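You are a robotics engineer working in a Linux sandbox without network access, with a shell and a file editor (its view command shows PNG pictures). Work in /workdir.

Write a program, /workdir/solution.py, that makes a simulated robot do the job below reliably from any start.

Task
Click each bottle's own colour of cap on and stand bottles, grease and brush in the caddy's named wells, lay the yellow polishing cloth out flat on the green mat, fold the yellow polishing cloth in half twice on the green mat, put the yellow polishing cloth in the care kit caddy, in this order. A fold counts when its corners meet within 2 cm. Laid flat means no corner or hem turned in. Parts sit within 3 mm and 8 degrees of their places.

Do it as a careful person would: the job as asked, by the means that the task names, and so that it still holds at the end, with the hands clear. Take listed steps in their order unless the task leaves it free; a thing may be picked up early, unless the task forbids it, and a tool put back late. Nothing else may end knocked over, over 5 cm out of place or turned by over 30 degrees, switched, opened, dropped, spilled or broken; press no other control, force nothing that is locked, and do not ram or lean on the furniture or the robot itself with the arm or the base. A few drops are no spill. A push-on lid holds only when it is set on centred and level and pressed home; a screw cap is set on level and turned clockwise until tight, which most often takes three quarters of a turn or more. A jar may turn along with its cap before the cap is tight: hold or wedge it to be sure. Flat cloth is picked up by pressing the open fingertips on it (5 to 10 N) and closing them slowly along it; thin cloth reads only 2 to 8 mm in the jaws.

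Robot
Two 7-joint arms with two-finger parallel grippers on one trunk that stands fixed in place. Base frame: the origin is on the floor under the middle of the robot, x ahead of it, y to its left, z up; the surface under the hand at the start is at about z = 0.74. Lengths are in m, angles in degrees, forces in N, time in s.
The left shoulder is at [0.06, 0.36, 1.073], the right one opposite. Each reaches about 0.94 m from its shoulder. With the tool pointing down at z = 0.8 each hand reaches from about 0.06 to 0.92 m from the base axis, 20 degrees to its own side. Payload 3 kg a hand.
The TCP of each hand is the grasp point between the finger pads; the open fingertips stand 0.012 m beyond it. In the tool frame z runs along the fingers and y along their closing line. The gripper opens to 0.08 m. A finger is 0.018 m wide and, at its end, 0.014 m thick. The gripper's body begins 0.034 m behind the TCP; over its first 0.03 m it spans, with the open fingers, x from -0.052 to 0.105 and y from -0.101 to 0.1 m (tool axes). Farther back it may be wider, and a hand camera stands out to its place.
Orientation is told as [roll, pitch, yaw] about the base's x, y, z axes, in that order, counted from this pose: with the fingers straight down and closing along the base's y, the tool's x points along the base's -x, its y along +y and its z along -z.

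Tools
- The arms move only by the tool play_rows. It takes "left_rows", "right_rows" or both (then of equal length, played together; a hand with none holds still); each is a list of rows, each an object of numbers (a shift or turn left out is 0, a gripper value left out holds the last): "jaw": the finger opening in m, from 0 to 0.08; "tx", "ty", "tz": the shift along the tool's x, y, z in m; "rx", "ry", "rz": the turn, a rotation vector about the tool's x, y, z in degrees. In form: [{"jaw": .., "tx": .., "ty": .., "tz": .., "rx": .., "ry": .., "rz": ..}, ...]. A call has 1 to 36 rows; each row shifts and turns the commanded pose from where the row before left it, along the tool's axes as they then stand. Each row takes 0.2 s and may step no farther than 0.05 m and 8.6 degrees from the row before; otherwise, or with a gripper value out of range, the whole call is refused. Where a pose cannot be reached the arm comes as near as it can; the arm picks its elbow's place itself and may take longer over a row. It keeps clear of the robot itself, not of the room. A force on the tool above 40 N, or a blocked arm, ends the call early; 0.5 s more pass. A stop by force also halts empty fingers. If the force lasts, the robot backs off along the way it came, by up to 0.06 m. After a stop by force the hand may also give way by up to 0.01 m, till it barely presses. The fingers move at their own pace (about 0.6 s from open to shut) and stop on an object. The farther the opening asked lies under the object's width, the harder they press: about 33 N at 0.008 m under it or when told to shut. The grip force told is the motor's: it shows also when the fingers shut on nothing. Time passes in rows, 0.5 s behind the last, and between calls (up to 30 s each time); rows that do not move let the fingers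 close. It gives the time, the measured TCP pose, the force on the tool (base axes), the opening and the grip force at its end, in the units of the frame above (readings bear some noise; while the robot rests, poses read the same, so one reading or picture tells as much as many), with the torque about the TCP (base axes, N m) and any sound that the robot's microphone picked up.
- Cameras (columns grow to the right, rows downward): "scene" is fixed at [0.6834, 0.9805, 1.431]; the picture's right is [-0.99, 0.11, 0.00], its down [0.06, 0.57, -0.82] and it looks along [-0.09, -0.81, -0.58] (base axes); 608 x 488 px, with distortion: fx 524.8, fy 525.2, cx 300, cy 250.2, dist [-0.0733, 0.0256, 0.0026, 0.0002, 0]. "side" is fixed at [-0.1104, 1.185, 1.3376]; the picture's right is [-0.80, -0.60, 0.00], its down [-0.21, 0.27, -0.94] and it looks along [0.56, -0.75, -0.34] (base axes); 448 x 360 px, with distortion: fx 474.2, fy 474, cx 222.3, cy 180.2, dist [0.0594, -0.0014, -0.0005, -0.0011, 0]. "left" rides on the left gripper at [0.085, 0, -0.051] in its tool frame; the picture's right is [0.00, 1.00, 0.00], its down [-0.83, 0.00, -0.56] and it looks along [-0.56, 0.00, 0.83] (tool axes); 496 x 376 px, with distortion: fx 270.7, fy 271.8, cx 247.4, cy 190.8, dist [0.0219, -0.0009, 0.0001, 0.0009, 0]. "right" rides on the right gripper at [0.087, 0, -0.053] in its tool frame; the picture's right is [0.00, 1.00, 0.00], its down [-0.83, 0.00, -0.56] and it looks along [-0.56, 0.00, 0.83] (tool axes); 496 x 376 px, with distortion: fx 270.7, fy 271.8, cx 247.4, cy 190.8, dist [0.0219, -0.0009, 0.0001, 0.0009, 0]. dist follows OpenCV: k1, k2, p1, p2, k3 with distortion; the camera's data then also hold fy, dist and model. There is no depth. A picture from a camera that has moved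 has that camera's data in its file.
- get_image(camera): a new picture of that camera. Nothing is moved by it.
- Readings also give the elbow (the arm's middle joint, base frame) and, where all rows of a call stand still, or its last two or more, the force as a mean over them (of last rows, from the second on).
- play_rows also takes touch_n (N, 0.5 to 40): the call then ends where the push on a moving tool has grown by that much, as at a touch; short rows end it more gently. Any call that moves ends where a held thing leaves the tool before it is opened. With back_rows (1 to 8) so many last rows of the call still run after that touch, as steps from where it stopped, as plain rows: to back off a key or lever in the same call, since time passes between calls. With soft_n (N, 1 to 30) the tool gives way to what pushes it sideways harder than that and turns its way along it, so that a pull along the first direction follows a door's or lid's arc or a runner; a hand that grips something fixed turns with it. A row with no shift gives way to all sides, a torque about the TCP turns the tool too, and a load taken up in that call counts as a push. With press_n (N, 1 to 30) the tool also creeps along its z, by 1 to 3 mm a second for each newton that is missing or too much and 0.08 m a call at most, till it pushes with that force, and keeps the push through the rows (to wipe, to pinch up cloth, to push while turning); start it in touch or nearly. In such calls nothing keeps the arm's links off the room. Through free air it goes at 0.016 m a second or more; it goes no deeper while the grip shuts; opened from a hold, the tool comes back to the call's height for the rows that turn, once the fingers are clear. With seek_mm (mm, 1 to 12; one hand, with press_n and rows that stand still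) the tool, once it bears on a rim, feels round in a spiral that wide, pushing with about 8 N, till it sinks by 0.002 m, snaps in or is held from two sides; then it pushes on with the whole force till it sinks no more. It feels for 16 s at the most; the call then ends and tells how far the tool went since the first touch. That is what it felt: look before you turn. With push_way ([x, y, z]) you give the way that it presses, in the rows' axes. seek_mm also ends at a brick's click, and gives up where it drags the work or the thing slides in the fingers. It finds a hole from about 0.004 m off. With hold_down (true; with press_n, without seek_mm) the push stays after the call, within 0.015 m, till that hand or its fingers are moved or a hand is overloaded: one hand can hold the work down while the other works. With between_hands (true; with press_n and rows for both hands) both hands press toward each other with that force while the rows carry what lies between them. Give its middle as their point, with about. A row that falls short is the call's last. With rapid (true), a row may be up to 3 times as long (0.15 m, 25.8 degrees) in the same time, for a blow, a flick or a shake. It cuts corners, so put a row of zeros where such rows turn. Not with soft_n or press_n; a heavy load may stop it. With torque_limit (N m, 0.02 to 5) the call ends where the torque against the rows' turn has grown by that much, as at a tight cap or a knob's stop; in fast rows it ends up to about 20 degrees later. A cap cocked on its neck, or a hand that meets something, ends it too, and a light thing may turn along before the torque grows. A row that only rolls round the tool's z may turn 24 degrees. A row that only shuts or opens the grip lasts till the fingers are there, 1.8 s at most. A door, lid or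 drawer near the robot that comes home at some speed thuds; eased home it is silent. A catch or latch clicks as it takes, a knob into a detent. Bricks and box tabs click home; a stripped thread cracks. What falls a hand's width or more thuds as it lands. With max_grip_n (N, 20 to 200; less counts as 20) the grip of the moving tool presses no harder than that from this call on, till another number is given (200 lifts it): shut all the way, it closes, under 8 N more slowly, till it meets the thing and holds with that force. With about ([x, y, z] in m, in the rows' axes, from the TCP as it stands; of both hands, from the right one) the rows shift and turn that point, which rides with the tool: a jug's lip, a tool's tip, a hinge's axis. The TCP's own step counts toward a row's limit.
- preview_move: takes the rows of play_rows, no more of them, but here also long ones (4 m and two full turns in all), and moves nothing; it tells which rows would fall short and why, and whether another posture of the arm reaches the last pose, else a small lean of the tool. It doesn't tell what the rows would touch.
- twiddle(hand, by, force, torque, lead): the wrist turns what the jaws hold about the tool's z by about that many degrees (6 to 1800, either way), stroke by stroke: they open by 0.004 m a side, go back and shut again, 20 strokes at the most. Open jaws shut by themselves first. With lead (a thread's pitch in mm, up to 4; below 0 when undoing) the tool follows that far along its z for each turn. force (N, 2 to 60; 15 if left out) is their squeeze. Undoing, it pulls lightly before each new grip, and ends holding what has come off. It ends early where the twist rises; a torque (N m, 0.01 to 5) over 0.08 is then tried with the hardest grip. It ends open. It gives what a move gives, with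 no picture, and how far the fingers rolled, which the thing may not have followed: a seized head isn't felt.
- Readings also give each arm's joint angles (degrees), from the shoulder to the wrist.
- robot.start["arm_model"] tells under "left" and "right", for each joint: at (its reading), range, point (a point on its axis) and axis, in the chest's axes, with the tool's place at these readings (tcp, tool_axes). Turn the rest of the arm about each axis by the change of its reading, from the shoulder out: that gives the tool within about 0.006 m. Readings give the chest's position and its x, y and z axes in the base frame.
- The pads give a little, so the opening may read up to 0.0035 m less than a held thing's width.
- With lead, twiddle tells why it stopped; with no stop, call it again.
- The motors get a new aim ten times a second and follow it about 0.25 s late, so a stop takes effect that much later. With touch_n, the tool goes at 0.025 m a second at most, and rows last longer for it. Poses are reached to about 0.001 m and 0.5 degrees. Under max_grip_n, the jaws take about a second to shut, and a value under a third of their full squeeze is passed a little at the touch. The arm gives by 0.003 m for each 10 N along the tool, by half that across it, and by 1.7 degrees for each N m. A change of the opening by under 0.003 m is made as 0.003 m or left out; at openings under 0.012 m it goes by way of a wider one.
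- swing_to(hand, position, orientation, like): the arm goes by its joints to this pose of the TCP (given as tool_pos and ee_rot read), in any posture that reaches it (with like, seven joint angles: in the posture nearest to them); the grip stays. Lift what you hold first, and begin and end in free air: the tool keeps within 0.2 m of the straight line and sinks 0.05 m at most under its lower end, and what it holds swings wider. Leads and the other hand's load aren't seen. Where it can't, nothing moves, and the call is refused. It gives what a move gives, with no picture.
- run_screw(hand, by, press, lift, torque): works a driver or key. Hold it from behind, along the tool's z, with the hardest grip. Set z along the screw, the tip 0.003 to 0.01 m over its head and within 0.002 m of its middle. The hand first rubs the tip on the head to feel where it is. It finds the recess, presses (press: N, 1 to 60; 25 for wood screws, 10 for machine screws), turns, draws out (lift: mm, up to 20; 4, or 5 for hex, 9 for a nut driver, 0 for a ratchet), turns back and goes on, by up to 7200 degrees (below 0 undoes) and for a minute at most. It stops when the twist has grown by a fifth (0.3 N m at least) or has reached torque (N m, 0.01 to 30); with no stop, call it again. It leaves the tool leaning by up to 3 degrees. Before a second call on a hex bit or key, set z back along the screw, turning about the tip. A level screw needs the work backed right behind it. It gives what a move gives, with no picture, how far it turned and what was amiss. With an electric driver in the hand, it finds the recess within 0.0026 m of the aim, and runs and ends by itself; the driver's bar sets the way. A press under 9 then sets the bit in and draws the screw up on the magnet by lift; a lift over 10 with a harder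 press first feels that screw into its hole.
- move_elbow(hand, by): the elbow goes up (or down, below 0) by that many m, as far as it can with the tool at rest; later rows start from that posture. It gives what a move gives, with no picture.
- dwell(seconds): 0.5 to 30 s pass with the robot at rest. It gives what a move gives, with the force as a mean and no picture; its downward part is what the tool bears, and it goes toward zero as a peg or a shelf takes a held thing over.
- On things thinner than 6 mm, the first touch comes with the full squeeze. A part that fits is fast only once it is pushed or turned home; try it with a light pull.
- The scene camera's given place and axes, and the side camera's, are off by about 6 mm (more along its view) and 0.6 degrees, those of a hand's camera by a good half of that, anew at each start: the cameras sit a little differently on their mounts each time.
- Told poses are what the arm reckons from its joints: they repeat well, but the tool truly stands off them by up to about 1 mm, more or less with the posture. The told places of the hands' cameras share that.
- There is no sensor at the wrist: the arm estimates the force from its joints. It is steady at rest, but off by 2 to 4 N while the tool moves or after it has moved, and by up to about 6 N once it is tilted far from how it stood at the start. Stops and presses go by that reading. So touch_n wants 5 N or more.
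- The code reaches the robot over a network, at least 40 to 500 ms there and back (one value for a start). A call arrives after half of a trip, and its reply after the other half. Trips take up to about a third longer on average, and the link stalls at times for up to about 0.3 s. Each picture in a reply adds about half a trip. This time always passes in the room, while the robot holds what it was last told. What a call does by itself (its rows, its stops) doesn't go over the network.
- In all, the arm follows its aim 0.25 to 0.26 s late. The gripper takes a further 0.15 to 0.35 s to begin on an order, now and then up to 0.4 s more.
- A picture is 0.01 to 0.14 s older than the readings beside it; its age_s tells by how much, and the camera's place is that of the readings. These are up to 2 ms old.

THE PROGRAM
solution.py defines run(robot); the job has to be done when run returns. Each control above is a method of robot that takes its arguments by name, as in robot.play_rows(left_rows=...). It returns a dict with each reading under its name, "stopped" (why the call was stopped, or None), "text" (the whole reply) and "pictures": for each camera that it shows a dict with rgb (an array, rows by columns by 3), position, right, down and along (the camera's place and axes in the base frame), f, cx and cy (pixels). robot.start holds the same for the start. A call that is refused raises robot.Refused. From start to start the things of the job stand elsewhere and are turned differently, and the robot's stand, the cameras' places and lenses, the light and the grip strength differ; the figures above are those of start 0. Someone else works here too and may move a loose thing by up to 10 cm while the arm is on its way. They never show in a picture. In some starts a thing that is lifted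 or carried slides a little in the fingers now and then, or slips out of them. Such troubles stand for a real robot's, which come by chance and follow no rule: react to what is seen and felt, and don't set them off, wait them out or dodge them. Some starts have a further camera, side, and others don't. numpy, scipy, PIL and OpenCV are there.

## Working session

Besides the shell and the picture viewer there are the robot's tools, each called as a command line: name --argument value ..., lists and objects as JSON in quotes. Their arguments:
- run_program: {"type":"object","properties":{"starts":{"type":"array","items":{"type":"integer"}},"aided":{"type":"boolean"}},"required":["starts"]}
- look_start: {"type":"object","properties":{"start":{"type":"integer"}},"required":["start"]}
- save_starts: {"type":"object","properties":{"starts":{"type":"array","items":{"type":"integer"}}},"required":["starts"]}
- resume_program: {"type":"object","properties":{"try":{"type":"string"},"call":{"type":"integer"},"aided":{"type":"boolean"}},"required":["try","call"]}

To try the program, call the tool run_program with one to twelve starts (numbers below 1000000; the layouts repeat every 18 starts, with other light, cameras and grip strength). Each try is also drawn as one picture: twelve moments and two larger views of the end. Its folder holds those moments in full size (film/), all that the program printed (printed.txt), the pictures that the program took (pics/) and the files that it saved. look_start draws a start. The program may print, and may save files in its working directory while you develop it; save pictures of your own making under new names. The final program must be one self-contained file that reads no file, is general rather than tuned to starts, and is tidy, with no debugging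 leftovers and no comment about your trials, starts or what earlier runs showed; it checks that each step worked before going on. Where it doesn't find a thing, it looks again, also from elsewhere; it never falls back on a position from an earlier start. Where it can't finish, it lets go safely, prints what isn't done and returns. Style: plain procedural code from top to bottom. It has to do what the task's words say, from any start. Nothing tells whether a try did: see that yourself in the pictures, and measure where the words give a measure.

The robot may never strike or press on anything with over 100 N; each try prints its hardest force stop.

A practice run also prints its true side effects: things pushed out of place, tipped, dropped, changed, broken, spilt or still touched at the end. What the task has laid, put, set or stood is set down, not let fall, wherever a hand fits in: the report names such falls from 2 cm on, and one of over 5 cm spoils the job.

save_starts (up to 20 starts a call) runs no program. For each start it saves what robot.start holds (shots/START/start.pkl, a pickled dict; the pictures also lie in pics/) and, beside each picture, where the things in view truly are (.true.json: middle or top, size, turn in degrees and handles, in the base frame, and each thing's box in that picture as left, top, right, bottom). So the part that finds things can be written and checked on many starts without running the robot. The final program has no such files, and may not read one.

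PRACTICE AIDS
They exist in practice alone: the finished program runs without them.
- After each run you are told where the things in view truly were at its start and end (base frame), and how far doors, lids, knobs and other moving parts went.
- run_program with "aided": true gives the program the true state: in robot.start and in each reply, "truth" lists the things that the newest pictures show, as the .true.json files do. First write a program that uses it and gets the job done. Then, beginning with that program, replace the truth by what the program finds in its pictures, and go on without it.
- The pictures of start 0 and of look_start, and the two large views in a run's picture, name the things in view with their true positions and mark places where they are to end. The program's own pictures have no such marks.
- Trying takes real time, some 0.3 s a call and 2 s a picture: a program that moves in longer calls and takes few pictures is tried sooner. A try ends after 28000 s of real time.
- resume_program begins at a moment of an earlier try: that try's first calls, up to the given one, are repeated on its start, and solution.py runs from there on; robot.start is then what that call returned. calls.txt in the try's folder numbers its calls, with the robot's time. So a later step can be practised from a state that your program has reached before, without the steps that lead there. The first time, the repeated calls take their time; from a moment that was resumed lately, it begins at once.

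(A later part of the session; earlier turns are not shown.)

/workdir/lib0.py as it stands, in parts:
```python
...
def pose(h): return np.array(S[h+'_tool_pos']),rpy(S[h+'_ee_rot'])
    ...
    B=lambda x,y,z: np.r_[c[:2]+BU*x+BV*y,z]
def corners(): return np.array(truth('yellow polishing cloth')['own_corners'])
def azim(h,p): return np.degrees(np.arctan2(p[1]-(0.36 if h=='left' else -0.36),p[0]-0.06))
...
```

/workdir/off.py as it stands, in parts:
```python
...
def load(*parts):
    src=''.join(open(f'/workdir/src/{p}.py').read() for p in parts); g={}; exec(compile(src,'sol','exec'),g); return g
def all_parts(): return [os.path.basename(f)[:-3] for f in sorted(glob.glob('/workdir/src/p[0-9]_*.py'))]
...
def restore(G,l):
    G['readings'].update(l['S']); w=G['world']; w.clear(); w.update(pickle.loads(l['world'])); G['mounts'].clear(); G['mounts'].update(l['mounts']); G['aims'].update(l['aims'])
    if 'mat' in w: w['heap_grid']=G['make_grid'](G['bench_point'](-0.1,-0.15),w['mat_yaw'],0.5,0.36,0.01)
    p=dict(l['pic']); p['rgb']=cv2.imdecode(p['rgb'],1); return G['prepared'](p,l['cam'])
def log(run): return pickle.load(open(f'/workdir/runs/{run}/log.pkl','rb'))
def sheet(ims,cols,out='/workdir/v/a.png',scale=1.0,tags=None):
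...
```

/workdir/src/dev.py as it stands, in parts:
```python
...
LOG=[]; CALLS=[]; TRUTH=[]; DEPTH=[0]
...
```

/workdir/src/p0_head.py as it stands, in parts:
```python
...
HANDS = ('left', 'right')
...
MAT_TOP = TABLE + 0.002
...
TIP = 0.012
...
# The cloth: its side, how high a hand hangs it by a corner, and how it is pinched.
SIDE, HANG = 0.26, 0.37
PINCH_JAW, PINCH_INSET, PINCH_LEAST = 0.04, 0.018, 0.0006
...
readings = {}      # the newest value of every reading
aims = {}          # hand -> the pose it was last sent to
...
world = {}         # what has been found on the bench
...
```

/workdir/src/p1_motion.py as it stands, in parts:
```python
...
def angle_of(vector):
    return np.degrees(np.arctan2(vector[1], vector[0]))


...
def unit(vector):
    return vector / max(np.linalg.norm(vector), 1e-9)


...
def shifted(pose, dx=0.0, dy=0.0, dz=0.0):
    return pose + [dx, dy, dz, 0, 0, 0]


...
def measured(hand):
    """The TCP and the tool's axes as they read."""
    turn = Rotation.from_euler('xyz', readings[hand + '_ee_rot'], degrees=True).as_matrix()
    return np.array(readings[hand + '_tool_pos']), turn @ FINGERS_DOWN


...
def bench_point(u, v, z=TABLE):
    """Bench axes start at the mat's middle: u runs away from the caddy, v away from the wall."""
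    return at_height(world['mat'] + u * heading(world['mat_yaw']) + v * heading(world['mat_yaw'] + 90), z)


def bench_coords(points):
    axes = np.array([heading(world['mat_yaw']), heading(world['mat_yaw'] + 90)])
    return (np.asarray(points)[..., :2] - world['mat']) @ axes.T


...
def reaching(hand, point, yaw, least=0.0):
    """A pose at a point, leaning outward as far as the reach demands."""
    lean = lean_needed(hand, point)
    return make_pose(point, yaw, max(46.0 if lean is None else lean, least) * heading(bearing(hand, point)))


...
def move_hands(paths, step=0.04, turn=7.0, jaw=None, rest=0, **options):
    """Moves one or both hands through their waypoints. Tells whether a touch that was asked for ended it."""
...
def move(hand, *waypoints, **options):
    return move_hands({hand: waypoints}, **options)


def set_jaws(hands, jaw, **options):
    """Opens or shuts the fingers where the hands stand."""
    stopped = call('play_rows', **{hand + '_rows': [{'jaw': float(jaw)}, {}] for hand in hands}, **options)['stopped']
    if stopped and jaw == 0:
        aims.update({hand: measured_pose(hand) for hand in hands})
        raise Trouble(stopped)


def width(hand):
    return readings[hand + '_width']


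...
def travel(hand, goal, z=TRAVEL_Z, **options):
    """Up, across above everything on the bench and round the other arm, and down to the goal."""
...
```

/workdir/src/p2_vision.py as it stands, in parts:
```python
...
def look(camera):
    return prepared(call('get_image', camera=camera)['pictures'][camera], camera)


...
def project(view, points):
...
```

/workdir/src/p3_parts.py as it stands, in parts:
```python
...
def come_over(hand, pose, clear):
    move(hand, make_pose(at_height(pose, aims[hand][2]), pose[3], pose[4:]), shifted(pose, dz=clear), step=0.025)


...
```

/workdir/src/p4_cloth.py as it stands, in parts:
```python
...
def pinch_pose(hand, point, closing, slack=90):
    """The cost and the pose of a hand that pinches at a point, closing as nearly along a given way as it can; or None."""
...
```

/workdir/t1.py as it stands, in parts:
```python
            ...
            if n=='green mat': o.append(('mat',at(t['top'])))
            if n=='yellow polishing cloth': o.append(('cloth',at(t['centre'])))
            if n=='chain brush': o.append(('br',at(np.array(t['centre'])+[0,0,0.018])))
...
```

```bash
cd /workdir && cat src/p3_parts.py; cat mkres.py build.sh; cat dry.py
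```

```text
# ---------------------------------------------------------------- looking about

def viewpoint(hand, target, span, yaws=range(-90, 91, 30), tilts=(-20, -10, 0, 10, 20, 30)):
    """The cost and the pose of a hand whose camera looks at a point from a span away; None if there is none."""
    options = []
    for turn, tilt in itertools.product(yaws, tilts):
        axes = tool_axes(tilted(target, bearing(hand, target) + turn, tilt))
        pose = tilted(target - axes @ (span * SIGHT_LINE + CAMERA_AT), bearing(hand, target) + turn, tilt)
        if can_reach(hand, pose) and distance(pose, shoulder(hand)) > 0.25 and room_gap(pose) > 0.03 and unhindered(hand, pose):
            options.append(((tilt - tilts[0]) / 20 + abs(turn) / 60 + 2 * distance(pose, shoulder(hand)), pose))
    return min(options, key=lambda option: option[0], default=None)


def look_at(target, span, hands=HANDS, **choices):
    """Takes a picture of a point with the hand that does it most easily."""
    options = [(option, hand) for hand in hands for option in [viewpoint(hand, target, span, **choices)] if option]
    if not options:
        raise Trouble('no camera can be brought over that place')
    (_, pose), hand = min(options, key=lambda option: option[0][0])
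    travel(hand, pose, CARRY_Z if hand in world['held'] else TRAVEL_Z, jaw=None if hand in world['held'] else 0.08)
    return look(hand)


def note_heaps(view):
    """Keeps a height map of the crumpled fabric on the bench."""
    free, *colours = from_above(view, world['heap_grid'], TABLE + 0.02, 'free', *world['heaps'])
    seen = (free > 0.5) & (np.linalg.norm(world['heap_grid'] - view['at'][:2], axis=2) < 1.2 * (view['at'][2] - TABLE))
    for heights, colour in zip(world['heaps'].values(), colours):
        mask = cv2.morphologyEx((colour > 0.5).astype(np.uint8), cv2.MORPH_CLOSE, disc(2))
        mask = cv2.morphologyEx(mask, cv2.MORPH_OPEN, disc(1))
        heights[seen] = np.minimum(0.012 * cv2.distanceTransform(mask, cv2.DIST_L2, 3), 0.065)[seen]


def note_things(view, wanted=None):
    """Takes in where a view shows the caddy and the loose parts. Gives the names of those seen."""
    seen = set()
    if view['camera'] in world['held']:
        view = hiding(view, skin(*held_part(view['camera'])), 8)
    found = find_caddy(view, view_middle(view), min(view['at'][2] - TABLE, 0.33))
    if found:
        world['caddy'] = found[0]
        world['parts'].update({name: well_place(name) for name in world['stowed']})
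        seen.add('caddy')
    for name in PARTS:
        gone = name in world['stowed'] or name in [held[0] for held in world['held'].values()]
        if not gone and not world['capped'].get(name.removesuffix(' cap') if name.endswith(' cap') else None):
            fit = find_part(view, name)
            if fit and (fit[0] > 0.7 or name == wanted or name not in world['parts']):
                world['parts'][name] = fit[1:]
                seen.add(name)
        if name in world['parts'] and (name in seen or name in world['stowed']):
            view = hiding(view, skin(name, *world['parts'][name]))
    return seen


def search(*names):
    """Looks over the bench, from more and more places, till the named things have all been seen."""
    missing = set(names)
    hands = [hand for hand in HANDS if hand in world['held']] or HANDS
    for count, (u, v, span) in enumerate(LOOKOUTS):
        try:
            view = look_at(bench_point(u, v), span, hands)
        except Trouble as trouble:
            print(f'Could not look at the bench from one place: {trouble}.')
            continue
        note_heaps(view)
        missing -= note_things(view)
        if not missing and (count or len(names) == 1):
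            return
    raise Trouble('could not find the ' + ' or the '.join(sorted(missing)))


def calibrate(hand):
    """Learns how a hand's camera sits on its mount by looking at the caddy's labels from several sides."""
    sightings = []
    for turn, span in ((0, 0.27), (-70, 0.2), (-150, 0.24), (70, 0.2)):
        target = at_height(caddy_points(world['caddy'], (0.0, -0.035)), CADDY_TOP)
        turns = [(turn + slack) * (1 if hand == 'left' else -1) for slack in (0, 20, -20)]
        if viewpoint(hand, target, span, turns, (0, 10)):
            view = look_at(target, span, [hand], yaws=turns, tilts=(0, 10))
            found = find_caddy(view, target)
            if found:
                world['caddy'] = found[0]
                sightings.append((view, found[1]))
    mount, error = fit_mount(sightings, world['caddy']) if len(sightings) > 2 else (None, np.inf)
    if error > 0.7:
        raise Trouble('the views of the caddy do not agree')
    mounts[hand] = mount


def clutter(*but):
    """Points on everything that stands on the bench, but for the named parts and heaps."""
    local = make_grid(np.zeros(2), 0, *CADDY_SIZE / 2, 0.009).reshape(-1, 2)
    local = local[np.abs(local - TRAY).max(axis=1) > 0.083]
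    points = [np.column_stack([caddy_points(world['caddy'], local), np.full(len(local), CADDY_TOP)])]
    points += [skin(name, *place) for name, place in world['parts'].items() if name not in but]
    points += [np.dstack([world['heap_grid'], TABLE + heights])[heights > 0]
               for colour, heights in world['heaps'].items() if colour not in but]
    return np.concatenate(points)


# ---------------------------------------------------------------- handling the parts

def well_place(name):
    return at_height(caddy_points(world['caddy'], WELLS[name]), CADDY_FLOOR), world['caddy'][2] + 90


def seat_place(bottle):
    return world['parts'][bottle][0] + [0, 0, PARTS[bottle]['seat']], 0.0


def grip_height(name):
    """How far above its foot a part is gripped: a capped bottle by its cap, an open one under its shoulder."""
    if 'seat' in PARTS[name] and not world['capped'].get(name):
        return part_height(name) - 0.028
    return 0.0345 if name in ('brush', 'grease') else part_height(name) - 0.003


def grip_width(name):
    return 2 * (CAP_RADIUS if world['capped'].get(name) else PARTS[name]['sections'][0][1][0][1])


def pose_for(hand, name, place, slack, tilts=(0,), but=()):
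    """The cost and the pose of a hand that holds a part at a place, with some slack in its jaws; or None."""
    foot, yaw = place
    yaws = (yaw, yaw + 180) if name == 'brush' else world['mat_yaw'] + np.arange(0, 360, 10)
    heights = [world['held'][hand][1]] if hand in world['held'] else grip_height(name) + np.array([0.0, 0.0045])
    points, own = clutter(name, *but), skin(name, foot, yaw)
    options = [best_pose(hand, foot + [0, 0, height], yaws, grip_width(name) + slack, points, tilts, own) for height in heights]
    return min([(option[0] + rank, option[1]) for rank, option in enumerate(options) if option], key=lambda option: option[0], default=None)


def held_part(hand):
    """The name, foot and yaw of the part in a hand."""
    name, height = world['held'][hand][:2]
    return name, measured(hand)[0] - [0, 0, height], aims[hand][3]


def hover(hand, pose):
    travel(hand, make_pose(at_height(pose, CARRY_Z if hand in world['held'] else TRAVEL_Z - 0.02), pose[3], pose[4:]),
           CARRY_Z if hand in world['held'] else TRAVEL_Z, jaw=None if hand in world['held'] else 0.06)


def aim_at(hand, wanted, plan):
    """Hovers over a planned pose and looks again, till the plan stands. Gives the pose and the last view."""
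    for _ in range(4):
        option = plan()
        if option is None:
            raise Trouble(f'the {hand} hand has no way to the {wanted}')
        hover(hand, option[1])
        view = look(hand)
        note_heaps(hiding(view, skin(*held_part(hand)), 8) if hand in world['held'] else view)
        check_hold(hand)
        if wanted not in note_things(view, wanted):
            search(wanted)
            continue
        option = plan()
        if option and distance(option[1], aims[hand]) < 0.02 and abs(option[1][3] - aims[hand][3]) < 25:
            return option[1], view
    raise Trouble(f'the {wanted} is not where it was seen')


def check_hold(hand):
    if hand in world['held'] and abs(width(hand) - world['held'][hand][2]) > 0.004:
        raise Trouble(f"the {world['held'][hand][0]} has slipped")


def come_over(hand, pose, clear):
    move(hand, make_pose(at_height(pose, aims[hand][2]), pose[3], pose[4:]), shifted(pose, dz=clear), step=0.025)


def lower(hand, pose, clear, beyond, force=5):
    """Goes down to some way above a pose, then on past it till something is touched. Gives how far above it that was."""
    come_over(hand, pose, clear)
    move(hand, shifted(pose, dz=-beyond), step=0.004, touch_n=force)
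    return measured(hand)[0][2] - pose[2]


def pick(hand, name, tilts=(0,)):
    pose, _ = aim_at(hand, name, lambda: pose_for(hand, name, world['parts'][name], 0.016, tilts))
    foot = world['parts'][name][0]
    set_jaws([hand], grip_width(name) + 0.016)
    if lower(hand, pose, part_height(name) - grip_height(name) + TIP + 0.006, 0.0, 7) > 0.003:
        raise Trouble(f'the fingers met something over the {name}')
    set_jaws([hand], 0.0, max_grip_n=40)
    if abs(width(hand) - grip_width(name)) > 0.004:
        raise Trouble(f'the {name} is not in the fingers')
    world['held'][hand] = name, measured(hand)[0][2] - foot[2], width(hand), pose[4:] @ heading(pose[3])
    del world['parts'][name]
    move(hand, shifted(pose, dz=0.03), step=0.015)
    check_hold(hand)


def let_go(hand):
    """Opens the fingers a little and draws the hand straight up."""
    name, foot, yaw = held_part(hand)
    set_jaws([hand], min(width(hand) + 0.012, 0.08))
    del world['held'][hand]
    world['parts'][name] = foot, yaw
    move(hand, shifted(aims[hand], dz=0.03), lifted(hand, shifted(aims[hand], dz=0.03), TRAVEL_Z), step=0.025)


def free_spot(hand, name, tilt, for_hands):
    """A pose in which to set a part down with room round it, where the given hands can take it again."""
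    spots = make_grid(bench_point(-0.18, -0.09), world['mat_yaw'], 0.2, 0.18, 0.02).reshape(-1, 2)
    points = clutter(name)
    room = np.array([np.linalg.norm(points[:, :2] - spot, axis=1).min() for spot in spots])
    far = np.array([max(distance(spot, shoulder(other)) for other in for_hands) for spot in spots])
    for spot in spots[np.argsort(3 * np.maximum(far - 0.76, 0) + 0.05 * far - np.minimum(room, 0.09))]:
        level = all(floor_at(spot + 0.025 * heading(angle)) == floor_at(spot) != CADDY_FLOOR for angle in range(0, 360, 45))
        option = level and pose_for(hand, name, (at_height(spot, floor_at(spot)), bearing(hand, spot)), 0.016, (tilt,))
        if option:
            return option[1]
    raise Trouble(f'there is no room for the {name}')


def set_down(hand, for_hands):
    name, _, _, tilt = world['held'][hand]
    pose = free_spot(hand, name, tilt, for_hands)
    hover(hand, pose)
    check_hold(hand)
    lower(hand, pose, 0.02, 0.008)
    let_go(hand)


def hand_for(name, place, but=()):
    """The hand that can take a part to a place. Moves it, or a bottle in its way, if neither can as things stand."""
    for _ in range(4):
        takes = {hand: pose_for(hand, name, world['parts'][name], 0.016) for hand in HANDS}
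        puts = {hand: pose_for(hand, name, place(), 0.012, but=but) for hand in HANDS}
        costs = {hand: takes[hand][0] + puts[hand][0] for hand in HANDS if takes[hand] and puts[hand]}
        if costs:
            return min(costs, key=costs.get)
        foot = world['parts'][name][0]
        near = [bottle for bottle in BOTTLES if bottle != name and bottle not in world['stowed']
                and distance(world['parts'][bottle][0], foot) < 0.1]
        if but and any(takes.values()):
            shift(but[0], [hand for hand in HANDS if takes[hand]][:1])
        elif near and not any(takes.values()):
            shift(min(near, key=lambda bottle: distance(world['parts'][bottle][0], foot)), ['left'])
        else:
            shift(name, [hand for hand in HANDS if puts[hand]][:1] or HANDS)
    raise Trouble(f'no hand can take the {name} to its place')


def shift(name, for_hands):
    """Moves a part to a free spot within easy reach of the given hands."""
    tilts = (0, 10, -10, 20, -20, -30)
    takes = {hand: pose_for(hand, name, world['parts'][name], 0.016, tilts) for hand in HANDS}
    costs = {hand: takes[hand][0] + 2 * (hand not in for_hands) for hand in HANDS if takes[hand]}
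    if not costs:
        raise Trouble(f'no hand can get at the {name}')
    hand = min(costs, key=costs.get)
    pick(hand, name, tilts)
    set_down(hand, for_hands)


def click_cap(bottle):
    cap = bottle + ' cap'
    hand = hand_for(cap, lambda: seat_place(bottle), [bottle])
    pick(hand, cap)
    pose, _ = aim_at(hand, bottle, lambda: pose_for(hand, cap, seat_place(bottle), 0.012, but=[bottle]))
    above = lower(hand, pose, 0.025, 0.004)
    if above > 0.006:
        raise Trouble(f'the {cap} stopped on the nozzle')
    if 'snap' not in readings['text']:
        move(hand, shifted(pose, dz=-0.01), step=0.002, touch_n=18)
    if 'snap' not in readings['text']:
        raise Trouble(f'the {cap} did not click')
    let_go(hand)
    world['capped'][bottle] = True
    del world['parts'][cap]


def into_well(hand, name):
    """Lowers the held part into its well, feeling for it if the part meets the rim. Tells whether it is in."""
    depth = CADDY_TOP - CADDY_FLOOR
    pose, _ = aim_at(hand, 'caddy', lambda: pose_for(hand, name, well_place(name), 0.012))
    come_over(hand, pose, depth + (0.05 if name in ('brush', 'grease') else 0.02))
    note_things(look(hand))
    check_hold(hand)
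    foot, yaw = well_place(name)
    pose = make_pose(at_height(foot, pose[2]), pose[3] + (name == 'brush') * wrap(yaw - pose[3], 180))
    come_over(hand, pose, depth + 0.008)
    if move(hand, shifted(pose, dz=depth - 0.005), step=0.0015, touch_n=5):
        call('play_rows', **{hand + '_rows': [{}] * 3}, press_n=7, seek_mm=4)
        aims[hand] = measured_pose(hand)
    move(hand, make_pose(at_height(aims[hand], pose[2] - 0.004), pose[3]), step=0.004, touch_n=6)
    return measured(hand)[0][2] < pose[2] + 0.006


def stand_in_well(name):
    hand = hand_for(name, lambda: well_place(name))
    pick(hand, name)
    if not any(into_well(hand, name) for _ in range(3)):
        raise Trouble(f'the {name} does not go into its well')
    let_go(hand)
    world['stowed'].add(name)
    view = look(hand)
    note_things(view)
    score, foot, _ = fit_part(view, name, *well_place(name))
    if score < 0.45 or distance(foot, well_place(name)[0]) > 0.004:
        world['stowed'].remove(name)
        raise Trouble(f'the {name} does not stand in its well')


def recover():
    """After a mishap: sets down what is held, and brings the empty hands up."""
    aims.update({hand: measured_pose(hand) for hand in HANDS})
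    put_cloth_down()
    for hand in HANDS:
        if hand in world['held']:
            set_jaws([hand], 0.0)
        if hand in world['held'] and width(hand) > 0.008:
            world['held'][hand] = (*world['held'][hand][:2], width(hand), world['held'][hand][3])
            set_down(hand, [hand])
        world['held'].pop(hand, None)
        if aims[hand][2] < TRAVEL_Z - 0.03:
            set_jaws([hand], min(width(hand) + 0.015, 0.08))
            move(hand, lifted(hand, aims[hand], TRAVEL_Z), step=0.02)
# usage: mkres.py RUN LOGINDEX 'code'  -> builds solution.py for resuming; prints the call number
import sys,pickle,os,re
run,k,code=sys.argv[1],int(sys.argv[2]),sys.argv[3]
L=pickle.load(open(f'/workdir/runs/{run}/log.pkl','rb')); l=L[k]
st=dict(S=l['S'],world=pickle.loads(l['world']),mounts=l['mounts'])
open('/workdir/src/state.py','w').write(f'STATE={pickle.dumps(st)!r}\nRESUME={code!r}\n')
os.system('bash /workdir/build.sh src/dev.py src/state.py '+' '.join(sys.argv[4:]))
t=l['S']['t']; print([x.strip() for x in open(f'/workdir/runs/{run}/calls.txt') if 'get_image' in x and abs(float(x.split()[1])-t)<0.8], t)
cd /workdir; cat src/p[0-9]_*.py $@ > solution.py; python3 -m pyflakes solution.py 2>/dev/null | head; python3 -c "import solution"
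# kinematic dry run
from off import *
G=load(*all_parts()); globals().update(G)
def setup(s):
    st=pickle.load(open(f'shots/{s}/start.pkl','rb')); readings.update(st); world.clear(); T=start_truth(s)+start_truth(s+18)
    world.update(shoulders={hand: np.array(st['arm_model'][hand]['point'][0]) for hand in HANDS},parts={}, held={}, pinched={}, capped={'oil':1,'wash':1}, stowed=set(WELLS))
    G['measured']=measured; G['width']=width; aims.update({hand: measured_pose(hand) for hand in HANDS}); mounts.clear(); G['hiding']=hiding
    class R: start=st
    G['robot']=R; find_bench()
    for c in('left','right'): note_heaps(prepared(st['pictures'][c],c))
    t=[t for t in T if t['name']=='care kit caddy' and 'centre' in t][0]; world['caddy']=np.r_[t['centre'][:2],t['yaw']+180]
    t=[t for t in T if t['name']=='green mat'][0]; world['mat']=np.array(t['top'][:2]); world['mat_yaw']=t['yaw']-90
    for n in WELLS: world['parts'][n]=well_place(n)
    world['heaps']['yellow'][:]=0
    G.update(measured=lambda h:(aims[h][:3],tool_axes(aims[h])),width=lambda h:0.002,hiding=lambda v,*a:v); return T
STRETCH=[0.24]; VERB=[0]
def fake_move(paths,step=0.04,turn=7.0,jaw=None,rest=0,**o):
    import traceback
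    pts=clutter('yellow'); now=dict(aims); worst=[1,1,0]
    if o.get('touch_n')==6 and len(world['pinched'])==2 and len(paths)==1:
        h=list(paths)[0]; g=paths[h][-1]; p=aims[OTHER[h]][:2]+STRETCH[0]*unit((g-aims[OTHER[h]])[:2]); paths={h:[reaching(h,at_height(p,g[2]),g[3])]}
    elif o.get('touch_n')==5:
        paths={h:[make_pose(at_height(p[-1],max(p[-1][2],0.756)),p[-1][3],p[-1][4:])] for h,p in paths.items()}
    for wp in zip(*paths.values()):
        for f in np.linspace(0,1,8)[1:]:
            P=dict(now); P.update({h:now[h]+f*(g-now[h]) for h,g in zip(paths,wp)})
            worst[0]=min(worst[0],arms_gap(P))
            for h in paths:
                worst[1]=min(worst[1],room_gap(P[h],0.03,pts))
                worst[2]=max(worst[2],np.linalg.norm(wrist_of(h,P[h][:3],tool_axes(P[h]))-shoulder(h))-REACH)
        now.update(zip(paths,wp))
    aims.update(now); who=[f.name for f in traceback.extract_stack()[-5:-1] if f.name not in('move','<module>')]
    if worst[0]<0.012 or worst[1]<0.002 or worst[2]>0.006 or VERB[0]: print('    ',who[-2:],list(paths),'arms %.3f room %.3f over %.3f'%tuple(worst), *( [show(h) for h in paths] ))
    return 'touch_n' in o
def show(h): p=aims[h]; return '%s(%.3f,%.3f,%.3f y%.0f l%.0f)'%(h[0],*bench_coords(p),p[2],p[3]-world['mat_yaw'],np.linalg.norm(p[4:]))
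def polygon(uv):
    P=np.array([bench_point(*p)[:2] for p in uv]); out=np.concatenate([np.linspace(a,b,max(2,round(distance(a,b)/0.002)),endpoint=False) for a,b in zip(P,np.roll(P,-1,0))])
    return {'outline':out,'whole':True,'area':cv2.contourArea(P.astype(np.float32)),'corners':find_corners(out,np.ones(len(out),bool)),'middle':P.mean(0)}
CL=[None]
G.update(move_hands=fake_move,set_jaws=lambda *a,**k:None,width=lambda h:0.002,raise_elbow=lambda h:None,look=lambda h:None,find_cloth=lambda v:CL[0],note_heaps=lambda v:None,hiding=lambda v,*a:v,
         miss=lambda h,p:np.abs(aims[h]-p).max(),measured=lambda h:(aims[h][:3],tool_axes(aims[h])))
STANDS={'A':4,'B':1,'C':7,'D':8,'E':13}
```

```bash
cd /workdir && cat > t23.py <<'EOF'
from off import *
import sys
G=load(*all_parts()); globals().update(G)
L=log(sys.argv[1]); idx=[int(a) for a in sys.argv[2].split(',')] if ',' in sys.argv[2] else range(*map(int,sys.argv[2].split(':')))
ims=[];tags=[]
for k in idx:
    if k>=len(L): break
    l=L[k]; v=restore(G,l); im=np.clip(v['rgb'],0,255).astype(np.uint8).copy()
    t=[t for t in (l['truth'] or []) if t['name']=='yellow polishing cloth']
    if t and 'own_corners' in t[0]:
        for j,c in enumerate(t[0]['own_corners']):
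            p=project(v,np.array(c)); cv2.circle(im,tuple(int(x) for x in p),4,(255,0,0),1); cv2.putText(im,str(j),(int(p[0])+4,int(p[1])),0,0.45,(0,0,255),1)
    if l['cam']=='scene': im=cv2.resize(im[60:436,60:556],(496,376))
    ims.append(im); tags.append(f"{k} {l['cam']} {l['by'][-2] if l['by'][-1] in('look_at',) else l['by'][-1]}")
sheet(ims,int(sys.argv[3]) if len(sys.argv)>3 else 4,scale=float(sys.argv[4]) if len(sys.argv)>4 else 0.8,tags=tags)
EOF
python3 t23.py 016_start1 5:21
```

```text
(no output)
```

View /workdir/v/a.png

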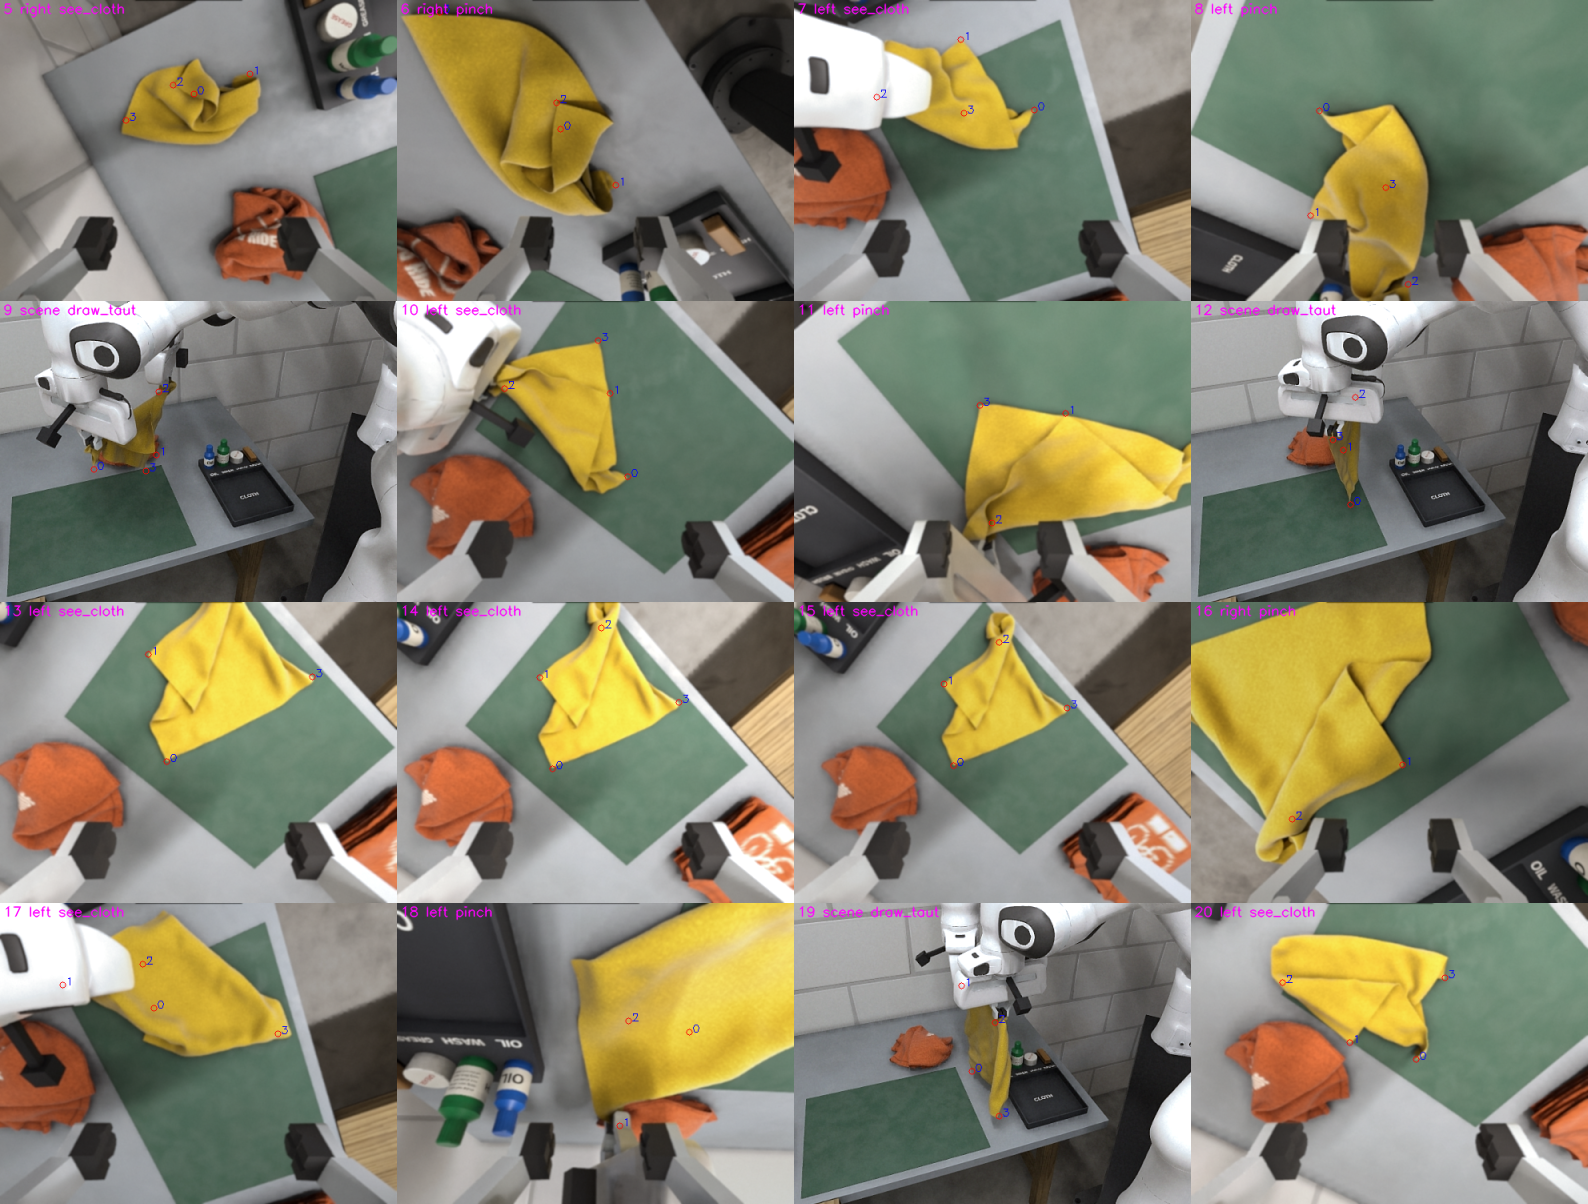

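```bash
cd /workdir && python3 t23.py 016_start1 21:39 5 0.7
```

```text
(no output)
```

View /workdir/v/a.png

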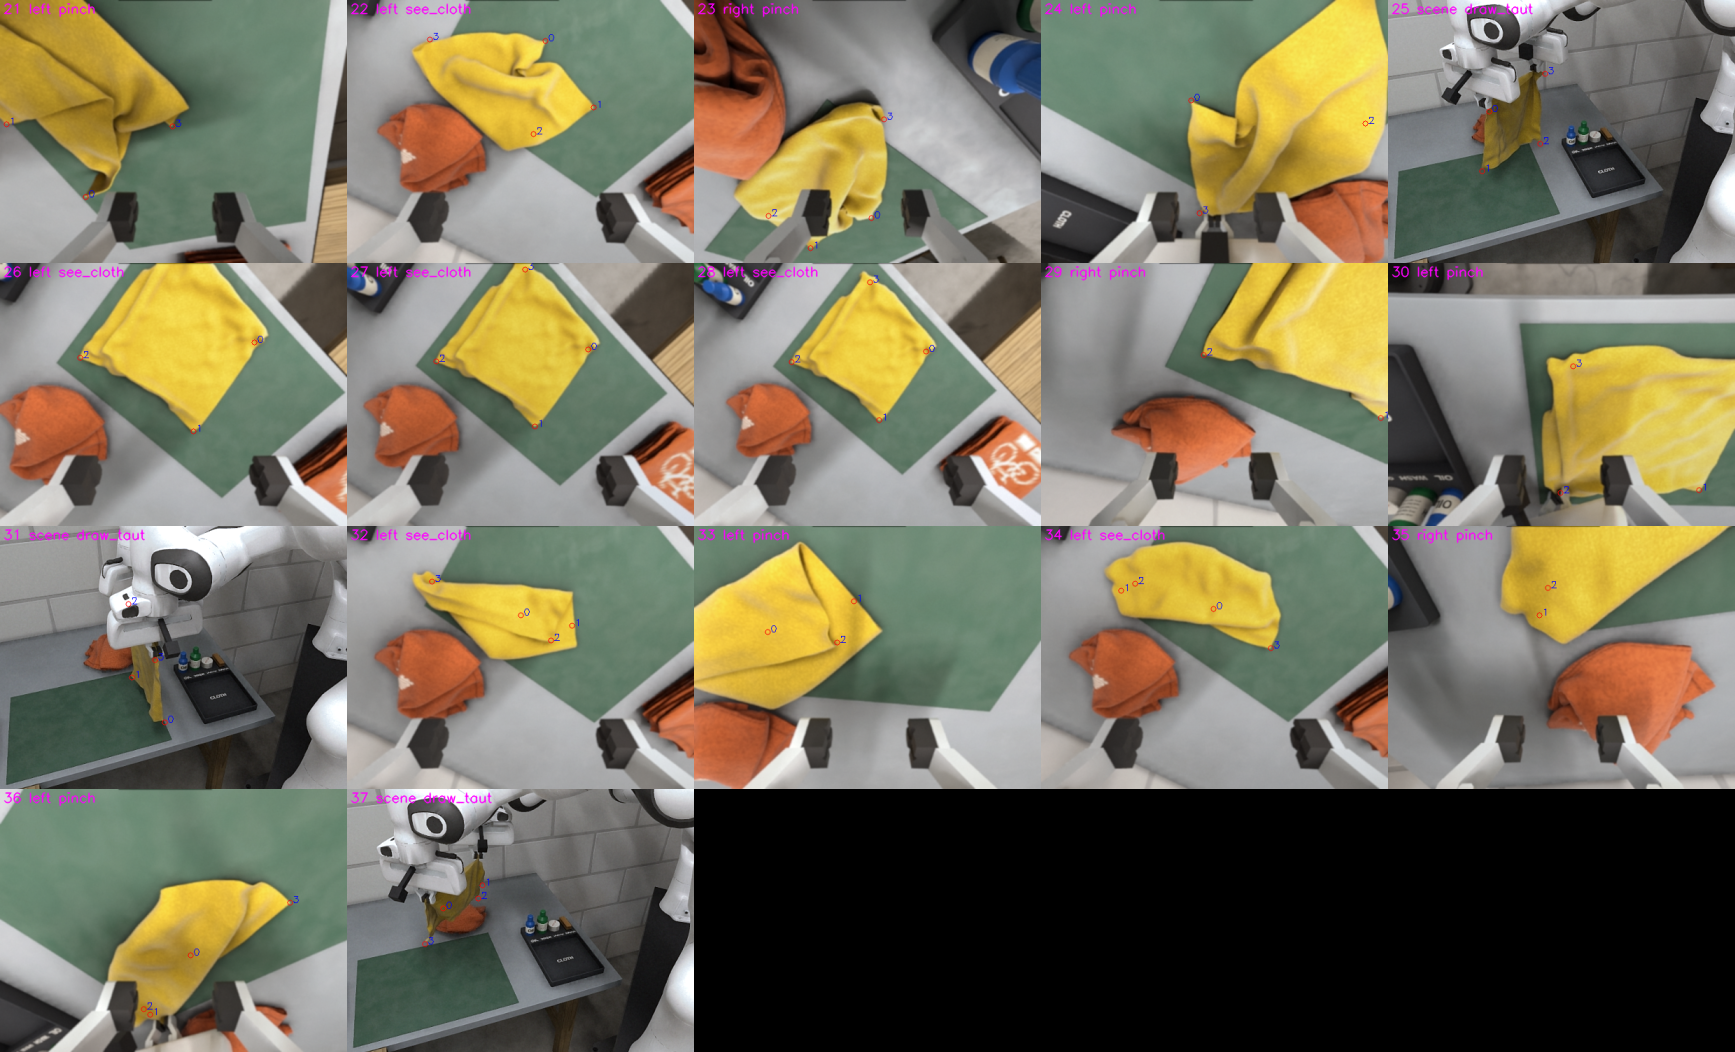

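```bash
cd /workdir && cat > t24.py <<'EOF'
from off import *
G=load(*all_parts()); globals().update(G)
L=log('016_start1')
for k in (24,25,28):
    l=L[k]; v=restore(G,l); t=[t for t in l['truth'] if t['name']=='yellow polishing cloth'][0]
    print(k,t); C=np.array(t['own_corners']); print(np.round(bench_coords(C),3).tolist(),[round(np.linalg.norm(a-b),3) for a,b in zip(C,np.roll(C,1,0))])
C=pickle.load(open('runs/016_start1/calls.pkl','rb'))
for c in C:
    if 590<c['S']['t']<604: print(c['S']['t'],c['by'][-3:],{h:(np.round(bench_coords(np.array(c['S'][h+'_tool_pos'])),3).tolist(),c['S'][h+'_tool_pos'][2],c['S'][h+'_ee_rot'],c['S'][h+'_force'],c['S'][h+'_joint angles']) for h in HANDS},c['S']['stopped'])
ims=[]
for k in (26,30):
    v=restore(G,L[k]); ims.append(cv2.resize(v['rgb'],None,fx=1.7,fy=1.7,interpolation=cv2.INTER_CUBIC))
sheet(ims,2)
EOF
python3 t24.py; cat runs/016_start1/calls.txt | sed -n 225,245p
```

```text
24 {'name': 'yellow polishing cloth', 'centre': [0.704, 0.237, 0.752], 'corners': [[0.624, 0.102, 0.744], [0.815, 0.226, 0.755], [0.756, 0.398, 0.753], [0.607, 0.275, 0.743]], 'top_z': 0.783, 'own_corners': [[0.616, 0.315, 0.746], [0.756, 0.398, 0.753], [0.792, 0.281, 0.757], [0.602, 0.117, 0.744]], 'lies_open': 0.54}
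[[-0.115, 0.021], [0.043, -0.02], [-0.014, -0.128], [-0.265, -0.11]] [np.float64(0.199), np.float64(0.163), np.float64(0.122), np.float64(0.251)]
25 {'name': 'yellow polishing cloth', 'centre': [0.643, 0.225, 0.943], 'corners': [[0.601, 0.111, 1.036], [0.625, 0.106, 1.04], [0.669, 0.369, 0.843], [0.66, 0.37, 0.868]], 'top_z': 1.061, 'own_corners': [[0.64, 0.336, 1.029], [0.669, 0.369, 0.843], [0.61, 0.136, 0.791], [0.601, 0.111, 1.036]], 'lies_open': 0.11}
[[-0.083, 0.018], [-0.039, 0.021], [-0.245, -0.102], [-0.269, -0.113]] [np.float64(0.228), np.float64(0.191), np.float64(0.246), np.float64(0.246)]
28 {'name': 'yellow polishing cloth', 'centre': [0.635, 0.337, 0.748], 'corners': [[0.48, 0.339, 0.743], [0.661, 0.157, 0.746], [0.815, 0.36, 0.747], [0.638, 0.497, 0.743]], 'top_z': 0.768, 'own_corners': [[0.65, 0.474, 0.743], [0.815, 0.36, 0.747], [0.661, 0.157, 0.746], [0.501, 0.349, 0.745]], 'lies_open': 0.75}
[[0.022, 0.109], [0.058, -0.088], [-0.195, -0.123], [-0.172, 0.126]] [np.float64(0.194), np.float64(0.201), np.float64(0.255), np.float64(0.25)]
593.5 ['draw_taut', 'move', 'move_hands'] {'left': ([-0.185, 0.154], 1.0526, [0.0, 0.1, -44.6], [0.9, -2.4, -0.4], [28.0, -25.0, -26.6, 144.6, -12.8, 58.8, -34.2]), 'right': ([-0.188, -0.103], 1.0521, [7.5, -4.5, -15.0], [-3.0, -0.1, 0.4], [35.4, 47.7, 12.7, 52.5, -9.7, 71.8, 60.4])} stopped in row 14 (left hand): the force on the tool changed by as much as was asked; the commanded pose now lies on the row's line, as far along as the tool got
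600.8 ['lay_by_two', 'move_pair', 'move_hands'] {'left': ([-0.024, -0.058], 1.0499, [-0.3, -1.3, -107.4], [-5.0, -12.0, 1.0], [25.9, 26.7, -28.6, 88.0, 14.5, 69.5, -112.8]), 'right': ([-0.209, -0.155], 1.0563, [-3.9, 0.5, 145.4], [3.4, 10.9, -0.1], [22.2, 50.7, 32.4, 50.1, -24.5, 80.6, -98.8])} stopped in row 30 (right hand): the force on the tool passed its limit at 40 N (the readings are from after the stop); the commanded pose is now the measured one
225 537.6 s play_rows
226 544.3 s play_rows
227 545.8 s play_rows
228 548.1 s play_rows
229 552.9 s play_rows
230 558.0 s play_rows
231 558.2 s get_image
232 559.7 s play_rows
233 559.9 s get_image
234 561.2 s play_rows
235 561.4 s get_image
236 564.4 s play_rows
237 568.5 s play_rows
238 568.7 s get_image
239 570.6 s play_rows
240 574.7 s play_rows
241 576.4 s play_rows
242 578.7 s play_rows
243 579.0 s get_image
244 580.9 s play_rows
245 584.8 s play_rows
```

View /workdir/v/a.png

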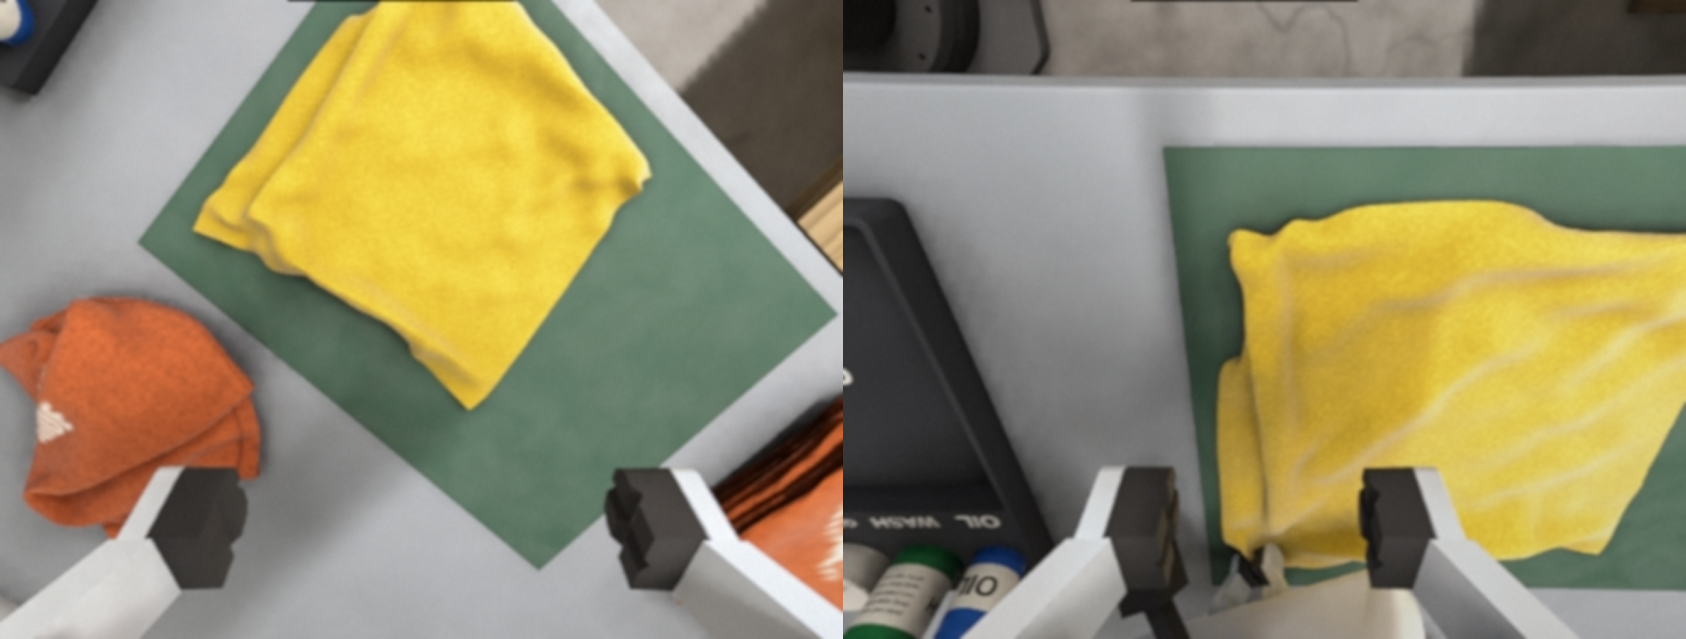

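```bash
cd /workdir && sed -i 's/SIDE, HANG = 0.26, 0.37/SIDE, HANG = 0.25, 0.37/' src/p0_head.py && cat > src/exp.py <<'EOF'

def tc(cam='scene'):
    look(cam); t=[t for t in TRUTH if t['name']=='yellow polishing cloth'][0]; return np.array(t['own_corners']),t['lies_open']
def bc(p): return np.round([*bench_coords(p),p[2]-MAT_TOP],3).tolist()
def tell(tag,cams=('scene',)):
    for c in cams: C,o=tc(c)
    print(tag,'#%d'%len(LOG),'t',readings['t'],'open',o,[bc(c) for c in C],'sides',[round(float(np.linalg.norm(a-b)),3) for a,b in zip(C,np.roll(C,-1,0))])
    for h in world['pinched']:
        p=measured(h)[0]; c=min(C,key=lambda c:np.linalg.norm(c-p)); print('    ',h,'tcp',bc(p),'corner-tcp',np.round(np.array(bc(c))-bc(p),3).tolist(),'w',width(h),'f',readings[h+'_force'])
def raw_pinch(hand,point,closing,jaw=0.04,force=5,slack=0):
    global PINCH_JAW
    PINCH_JAW=jaw; opt=pinch_pose(hand,point,closing,slack); pose=opt[1]
    travel(hand,shifted(pose,dz=0.08),jaw=jaw); come_over(hand,pose,0.02)
    move(hand,shifted(pose,dz=-0.008),step=0.002,touch_n=force)
    set_jaws([hand],0.0,max_grip_n=40); world['pinched'][hand]=aims[hand][3]; print('   pinched',hand,'w',width(hand),'z',measured(hand)[0][2],'yaw',pose[3]-world['mat_yaw'],'lean',np.linalg.norm(pose[4:]))
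def bpose(hand,u,v,up): return reaching(hand,bench_point(u,v,MAT_TOP+up),aims[hand][3])
def both(path,us,**o): move_hands({h:[bpose(h,us[h],v,up) for v,up in path] for h in HANDS},**o)
def relay(sign,spec,land,opening=0.03):
    """take the two corners on the sign side of v; lay so that they end on the sign side again? no: on the other side"""
    C,_=tc(); two=sorted(sorted(C,key=lambda c:-sign*bench_coords(c)[1])[:2],key=lambda c:bench_coords(c)[0])
    along=unit((two[1]-two[0])[:2]); inw=np.array([-along[1],along[0]]); inw*=np.sign(inw@(C.mean(0)-two[0])[:2])
    for h,c,s in zip(('right','left'),two,(1,-1)):
        a,b,turn,jaw=spec[h]; raw_pinch(h,c[:2]+a*inw+s*b*along,angle_of(inw*np.cos(np.radians(turn))+s*along*np.sin(np.radians(turn))),jaw)
    span=0.25-spec['left'][1]-spec['right'][1]-0.004; us={'right':-0.2,'left':-0.2+span}
    move_hands({h:[shifted(aims[h],dz=0.04)] for h in HANDS},step=0.02); tell('lifted',HANDS)
    both([(0.0,0.2),(-sign*0.165,0.29)],us,step=0.025,rest=4); tell('hang',(*HANDS,'scene'))
    both([(sign*v,up) for v,up in land],us,step=0.015); tell('landed',HANDS)
    set_jaws(HANDS,opening); tell('opened',HANDS)
    move_hands({h:[shifted(aims[h],dz=0.06)] for h in HANDS},step=0.02); world['pinched'].clear(); tell('up',HANDS)
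    move_hands({h:[shifted(aims[h],dz=0.1)] for h in HANDS},step=0.03)
def exp1():
    P=[(-0.105,0.225),(0.1,0.035),(0.125,TIP+0.004)]
    Q=[(-0.105,0.225),(0.09,0.045),(0.125,0.04),(0.115,TIP+0.004)]
    relay(-1,{'right':(0.013,0.013,0,0.04),'left':(0.004,0.01,0,0.04)},P)
    relay(1,{'right':(0.0,0.01,0,0.04),'left':(0.008,0.008,45,0.04)},Q)
    relay(-1,{'right':(0.004,0.008,0,0.03),'left':(0.013,0.013,0,0.04)},Q)
EOF
python3 mkres.py 016_start1 28 'exp1()' src/exp.py
```

```text
['235 561.4 s get_image'] 561.2
```

resume_program --try "016_start1" --call 235 --aided true

```text
start 1: the program ran to its end; ended at 657 s after 55 calls; force stops 0; side effects: none; picture: runs/017_start1/film.png
truly, at the start (base frame, m): oil bottle middle [0.608, 0.11, 0.784], turned -133.0 degrees; wash bottle middle [0.654, 0.0, 0.789], turned 94.0 degrees; grease tub middle [0.544, 0.149, 0.759], turned -122.0 degrees; chain brush middle [0.477, 0.229, 0.758], turned -60.0 degrees; bottle cap middle [0.408, 0.288, 0.75], turned -146.0 degrees; bottle cap middle [0.438, 0.323, 0.75], turned 42.0 degrees; yellow polishing cloth middle [0.632, -0.114, 0.755], its own corners [[0.617, -0.138, 0.741], [0.556, -0.068, 0.741], [0.617, -0.172, 0.759], [0.7, -0.228, 0.741]], 28% lying open; green mat top [0.709, 0.38, 0.742], turned 135.0 degrees; care kit caddy top [0.377, 0.121, 0.744], turned -135.0 degrees; care kit caddy middle [0.408, 0.09, 0.751], turned -135.0 degrees; orange t-shirt middle [0.799, 0.089, 0.762], its own corners (two of the hem, then the upper outer ends) [[0.818, 0.141, 0.743], [0.8, 0.082, 0.742], [0.732, 0.11, 0.741], [0.911, 0.039, 0.741]], the middle of its top edge [0.792, 0.032, 0.742], 22% lying open
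truly, at the end (base frame, m): oil bottle middle [0.524, 0.071, 0.788], turned -133.0 degrees; wash bottle middle [0.493, 0.039, 0.793], turned 104.0 degrees; grease tub middle [0.46, 0.007, 0.763], turned -92.0 degrees; chain brush middle [0.429, -0.026, 0.762], turned -135.0 degrees; bottle cap middle [0.524, 0.071, 0.826], turned -167.0 degrees; bottle cap middle [0.493, 0.039, 0.836], turned 12.0 degrees; yellow polishing cloth middle [0.737, 0.378, 0.752], its own corners [[0.649, 0.472, 0.769], [0.859, 0.369, 0.75], [0.656, 0.249, 0.75], [0.816, 0.425, 0.764]], 46% lying open; green mat top [0.709, 0.38, 0.742], turned 135.0 degrees; care kit caddy top [0.377, 0.121, 0.744], turned -135.0 degrees; care kit caddy middle [0.408, 0.09, 0.751], turned -135.0 degrees; folded orange t-shirt middle [0.94, 0.648, 0.792], turned -135.0 degrees; folded orange t-shirt middle [0.949, 0.638, 0.771], turned -134.0 degrees; folded orange t-shirt middle [0.945, 0.646, 0.75], turned -136.0 degrees; orange t-shirt middle [0.799, 0.089, 0.762], its own corners (two of the hem, then the upper outer ends) [[0.818, 0.141, 0.743], [0.8, 0.082, 0.742], [0.732, 0.11, 0.741], [0.911, 0.039, 0.741]], the middle of its top edge [0.792, 0.032, 0.742], 22% lying open
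^^^^^^^^^^^^^^^^^^^^^^^^^^^^^^^^^^^^^^^^^^^^^^^^^^^^^^^^^
  File "solution.py", line 1519, in raw_pinch
    PINCH_JAW=jaw; opt=pinch_pose(hand,point,closing,slack); pose=opt[1]
                                                                  ~~~^^^
TypeError: 'NoneType' object is not subscriptable
```

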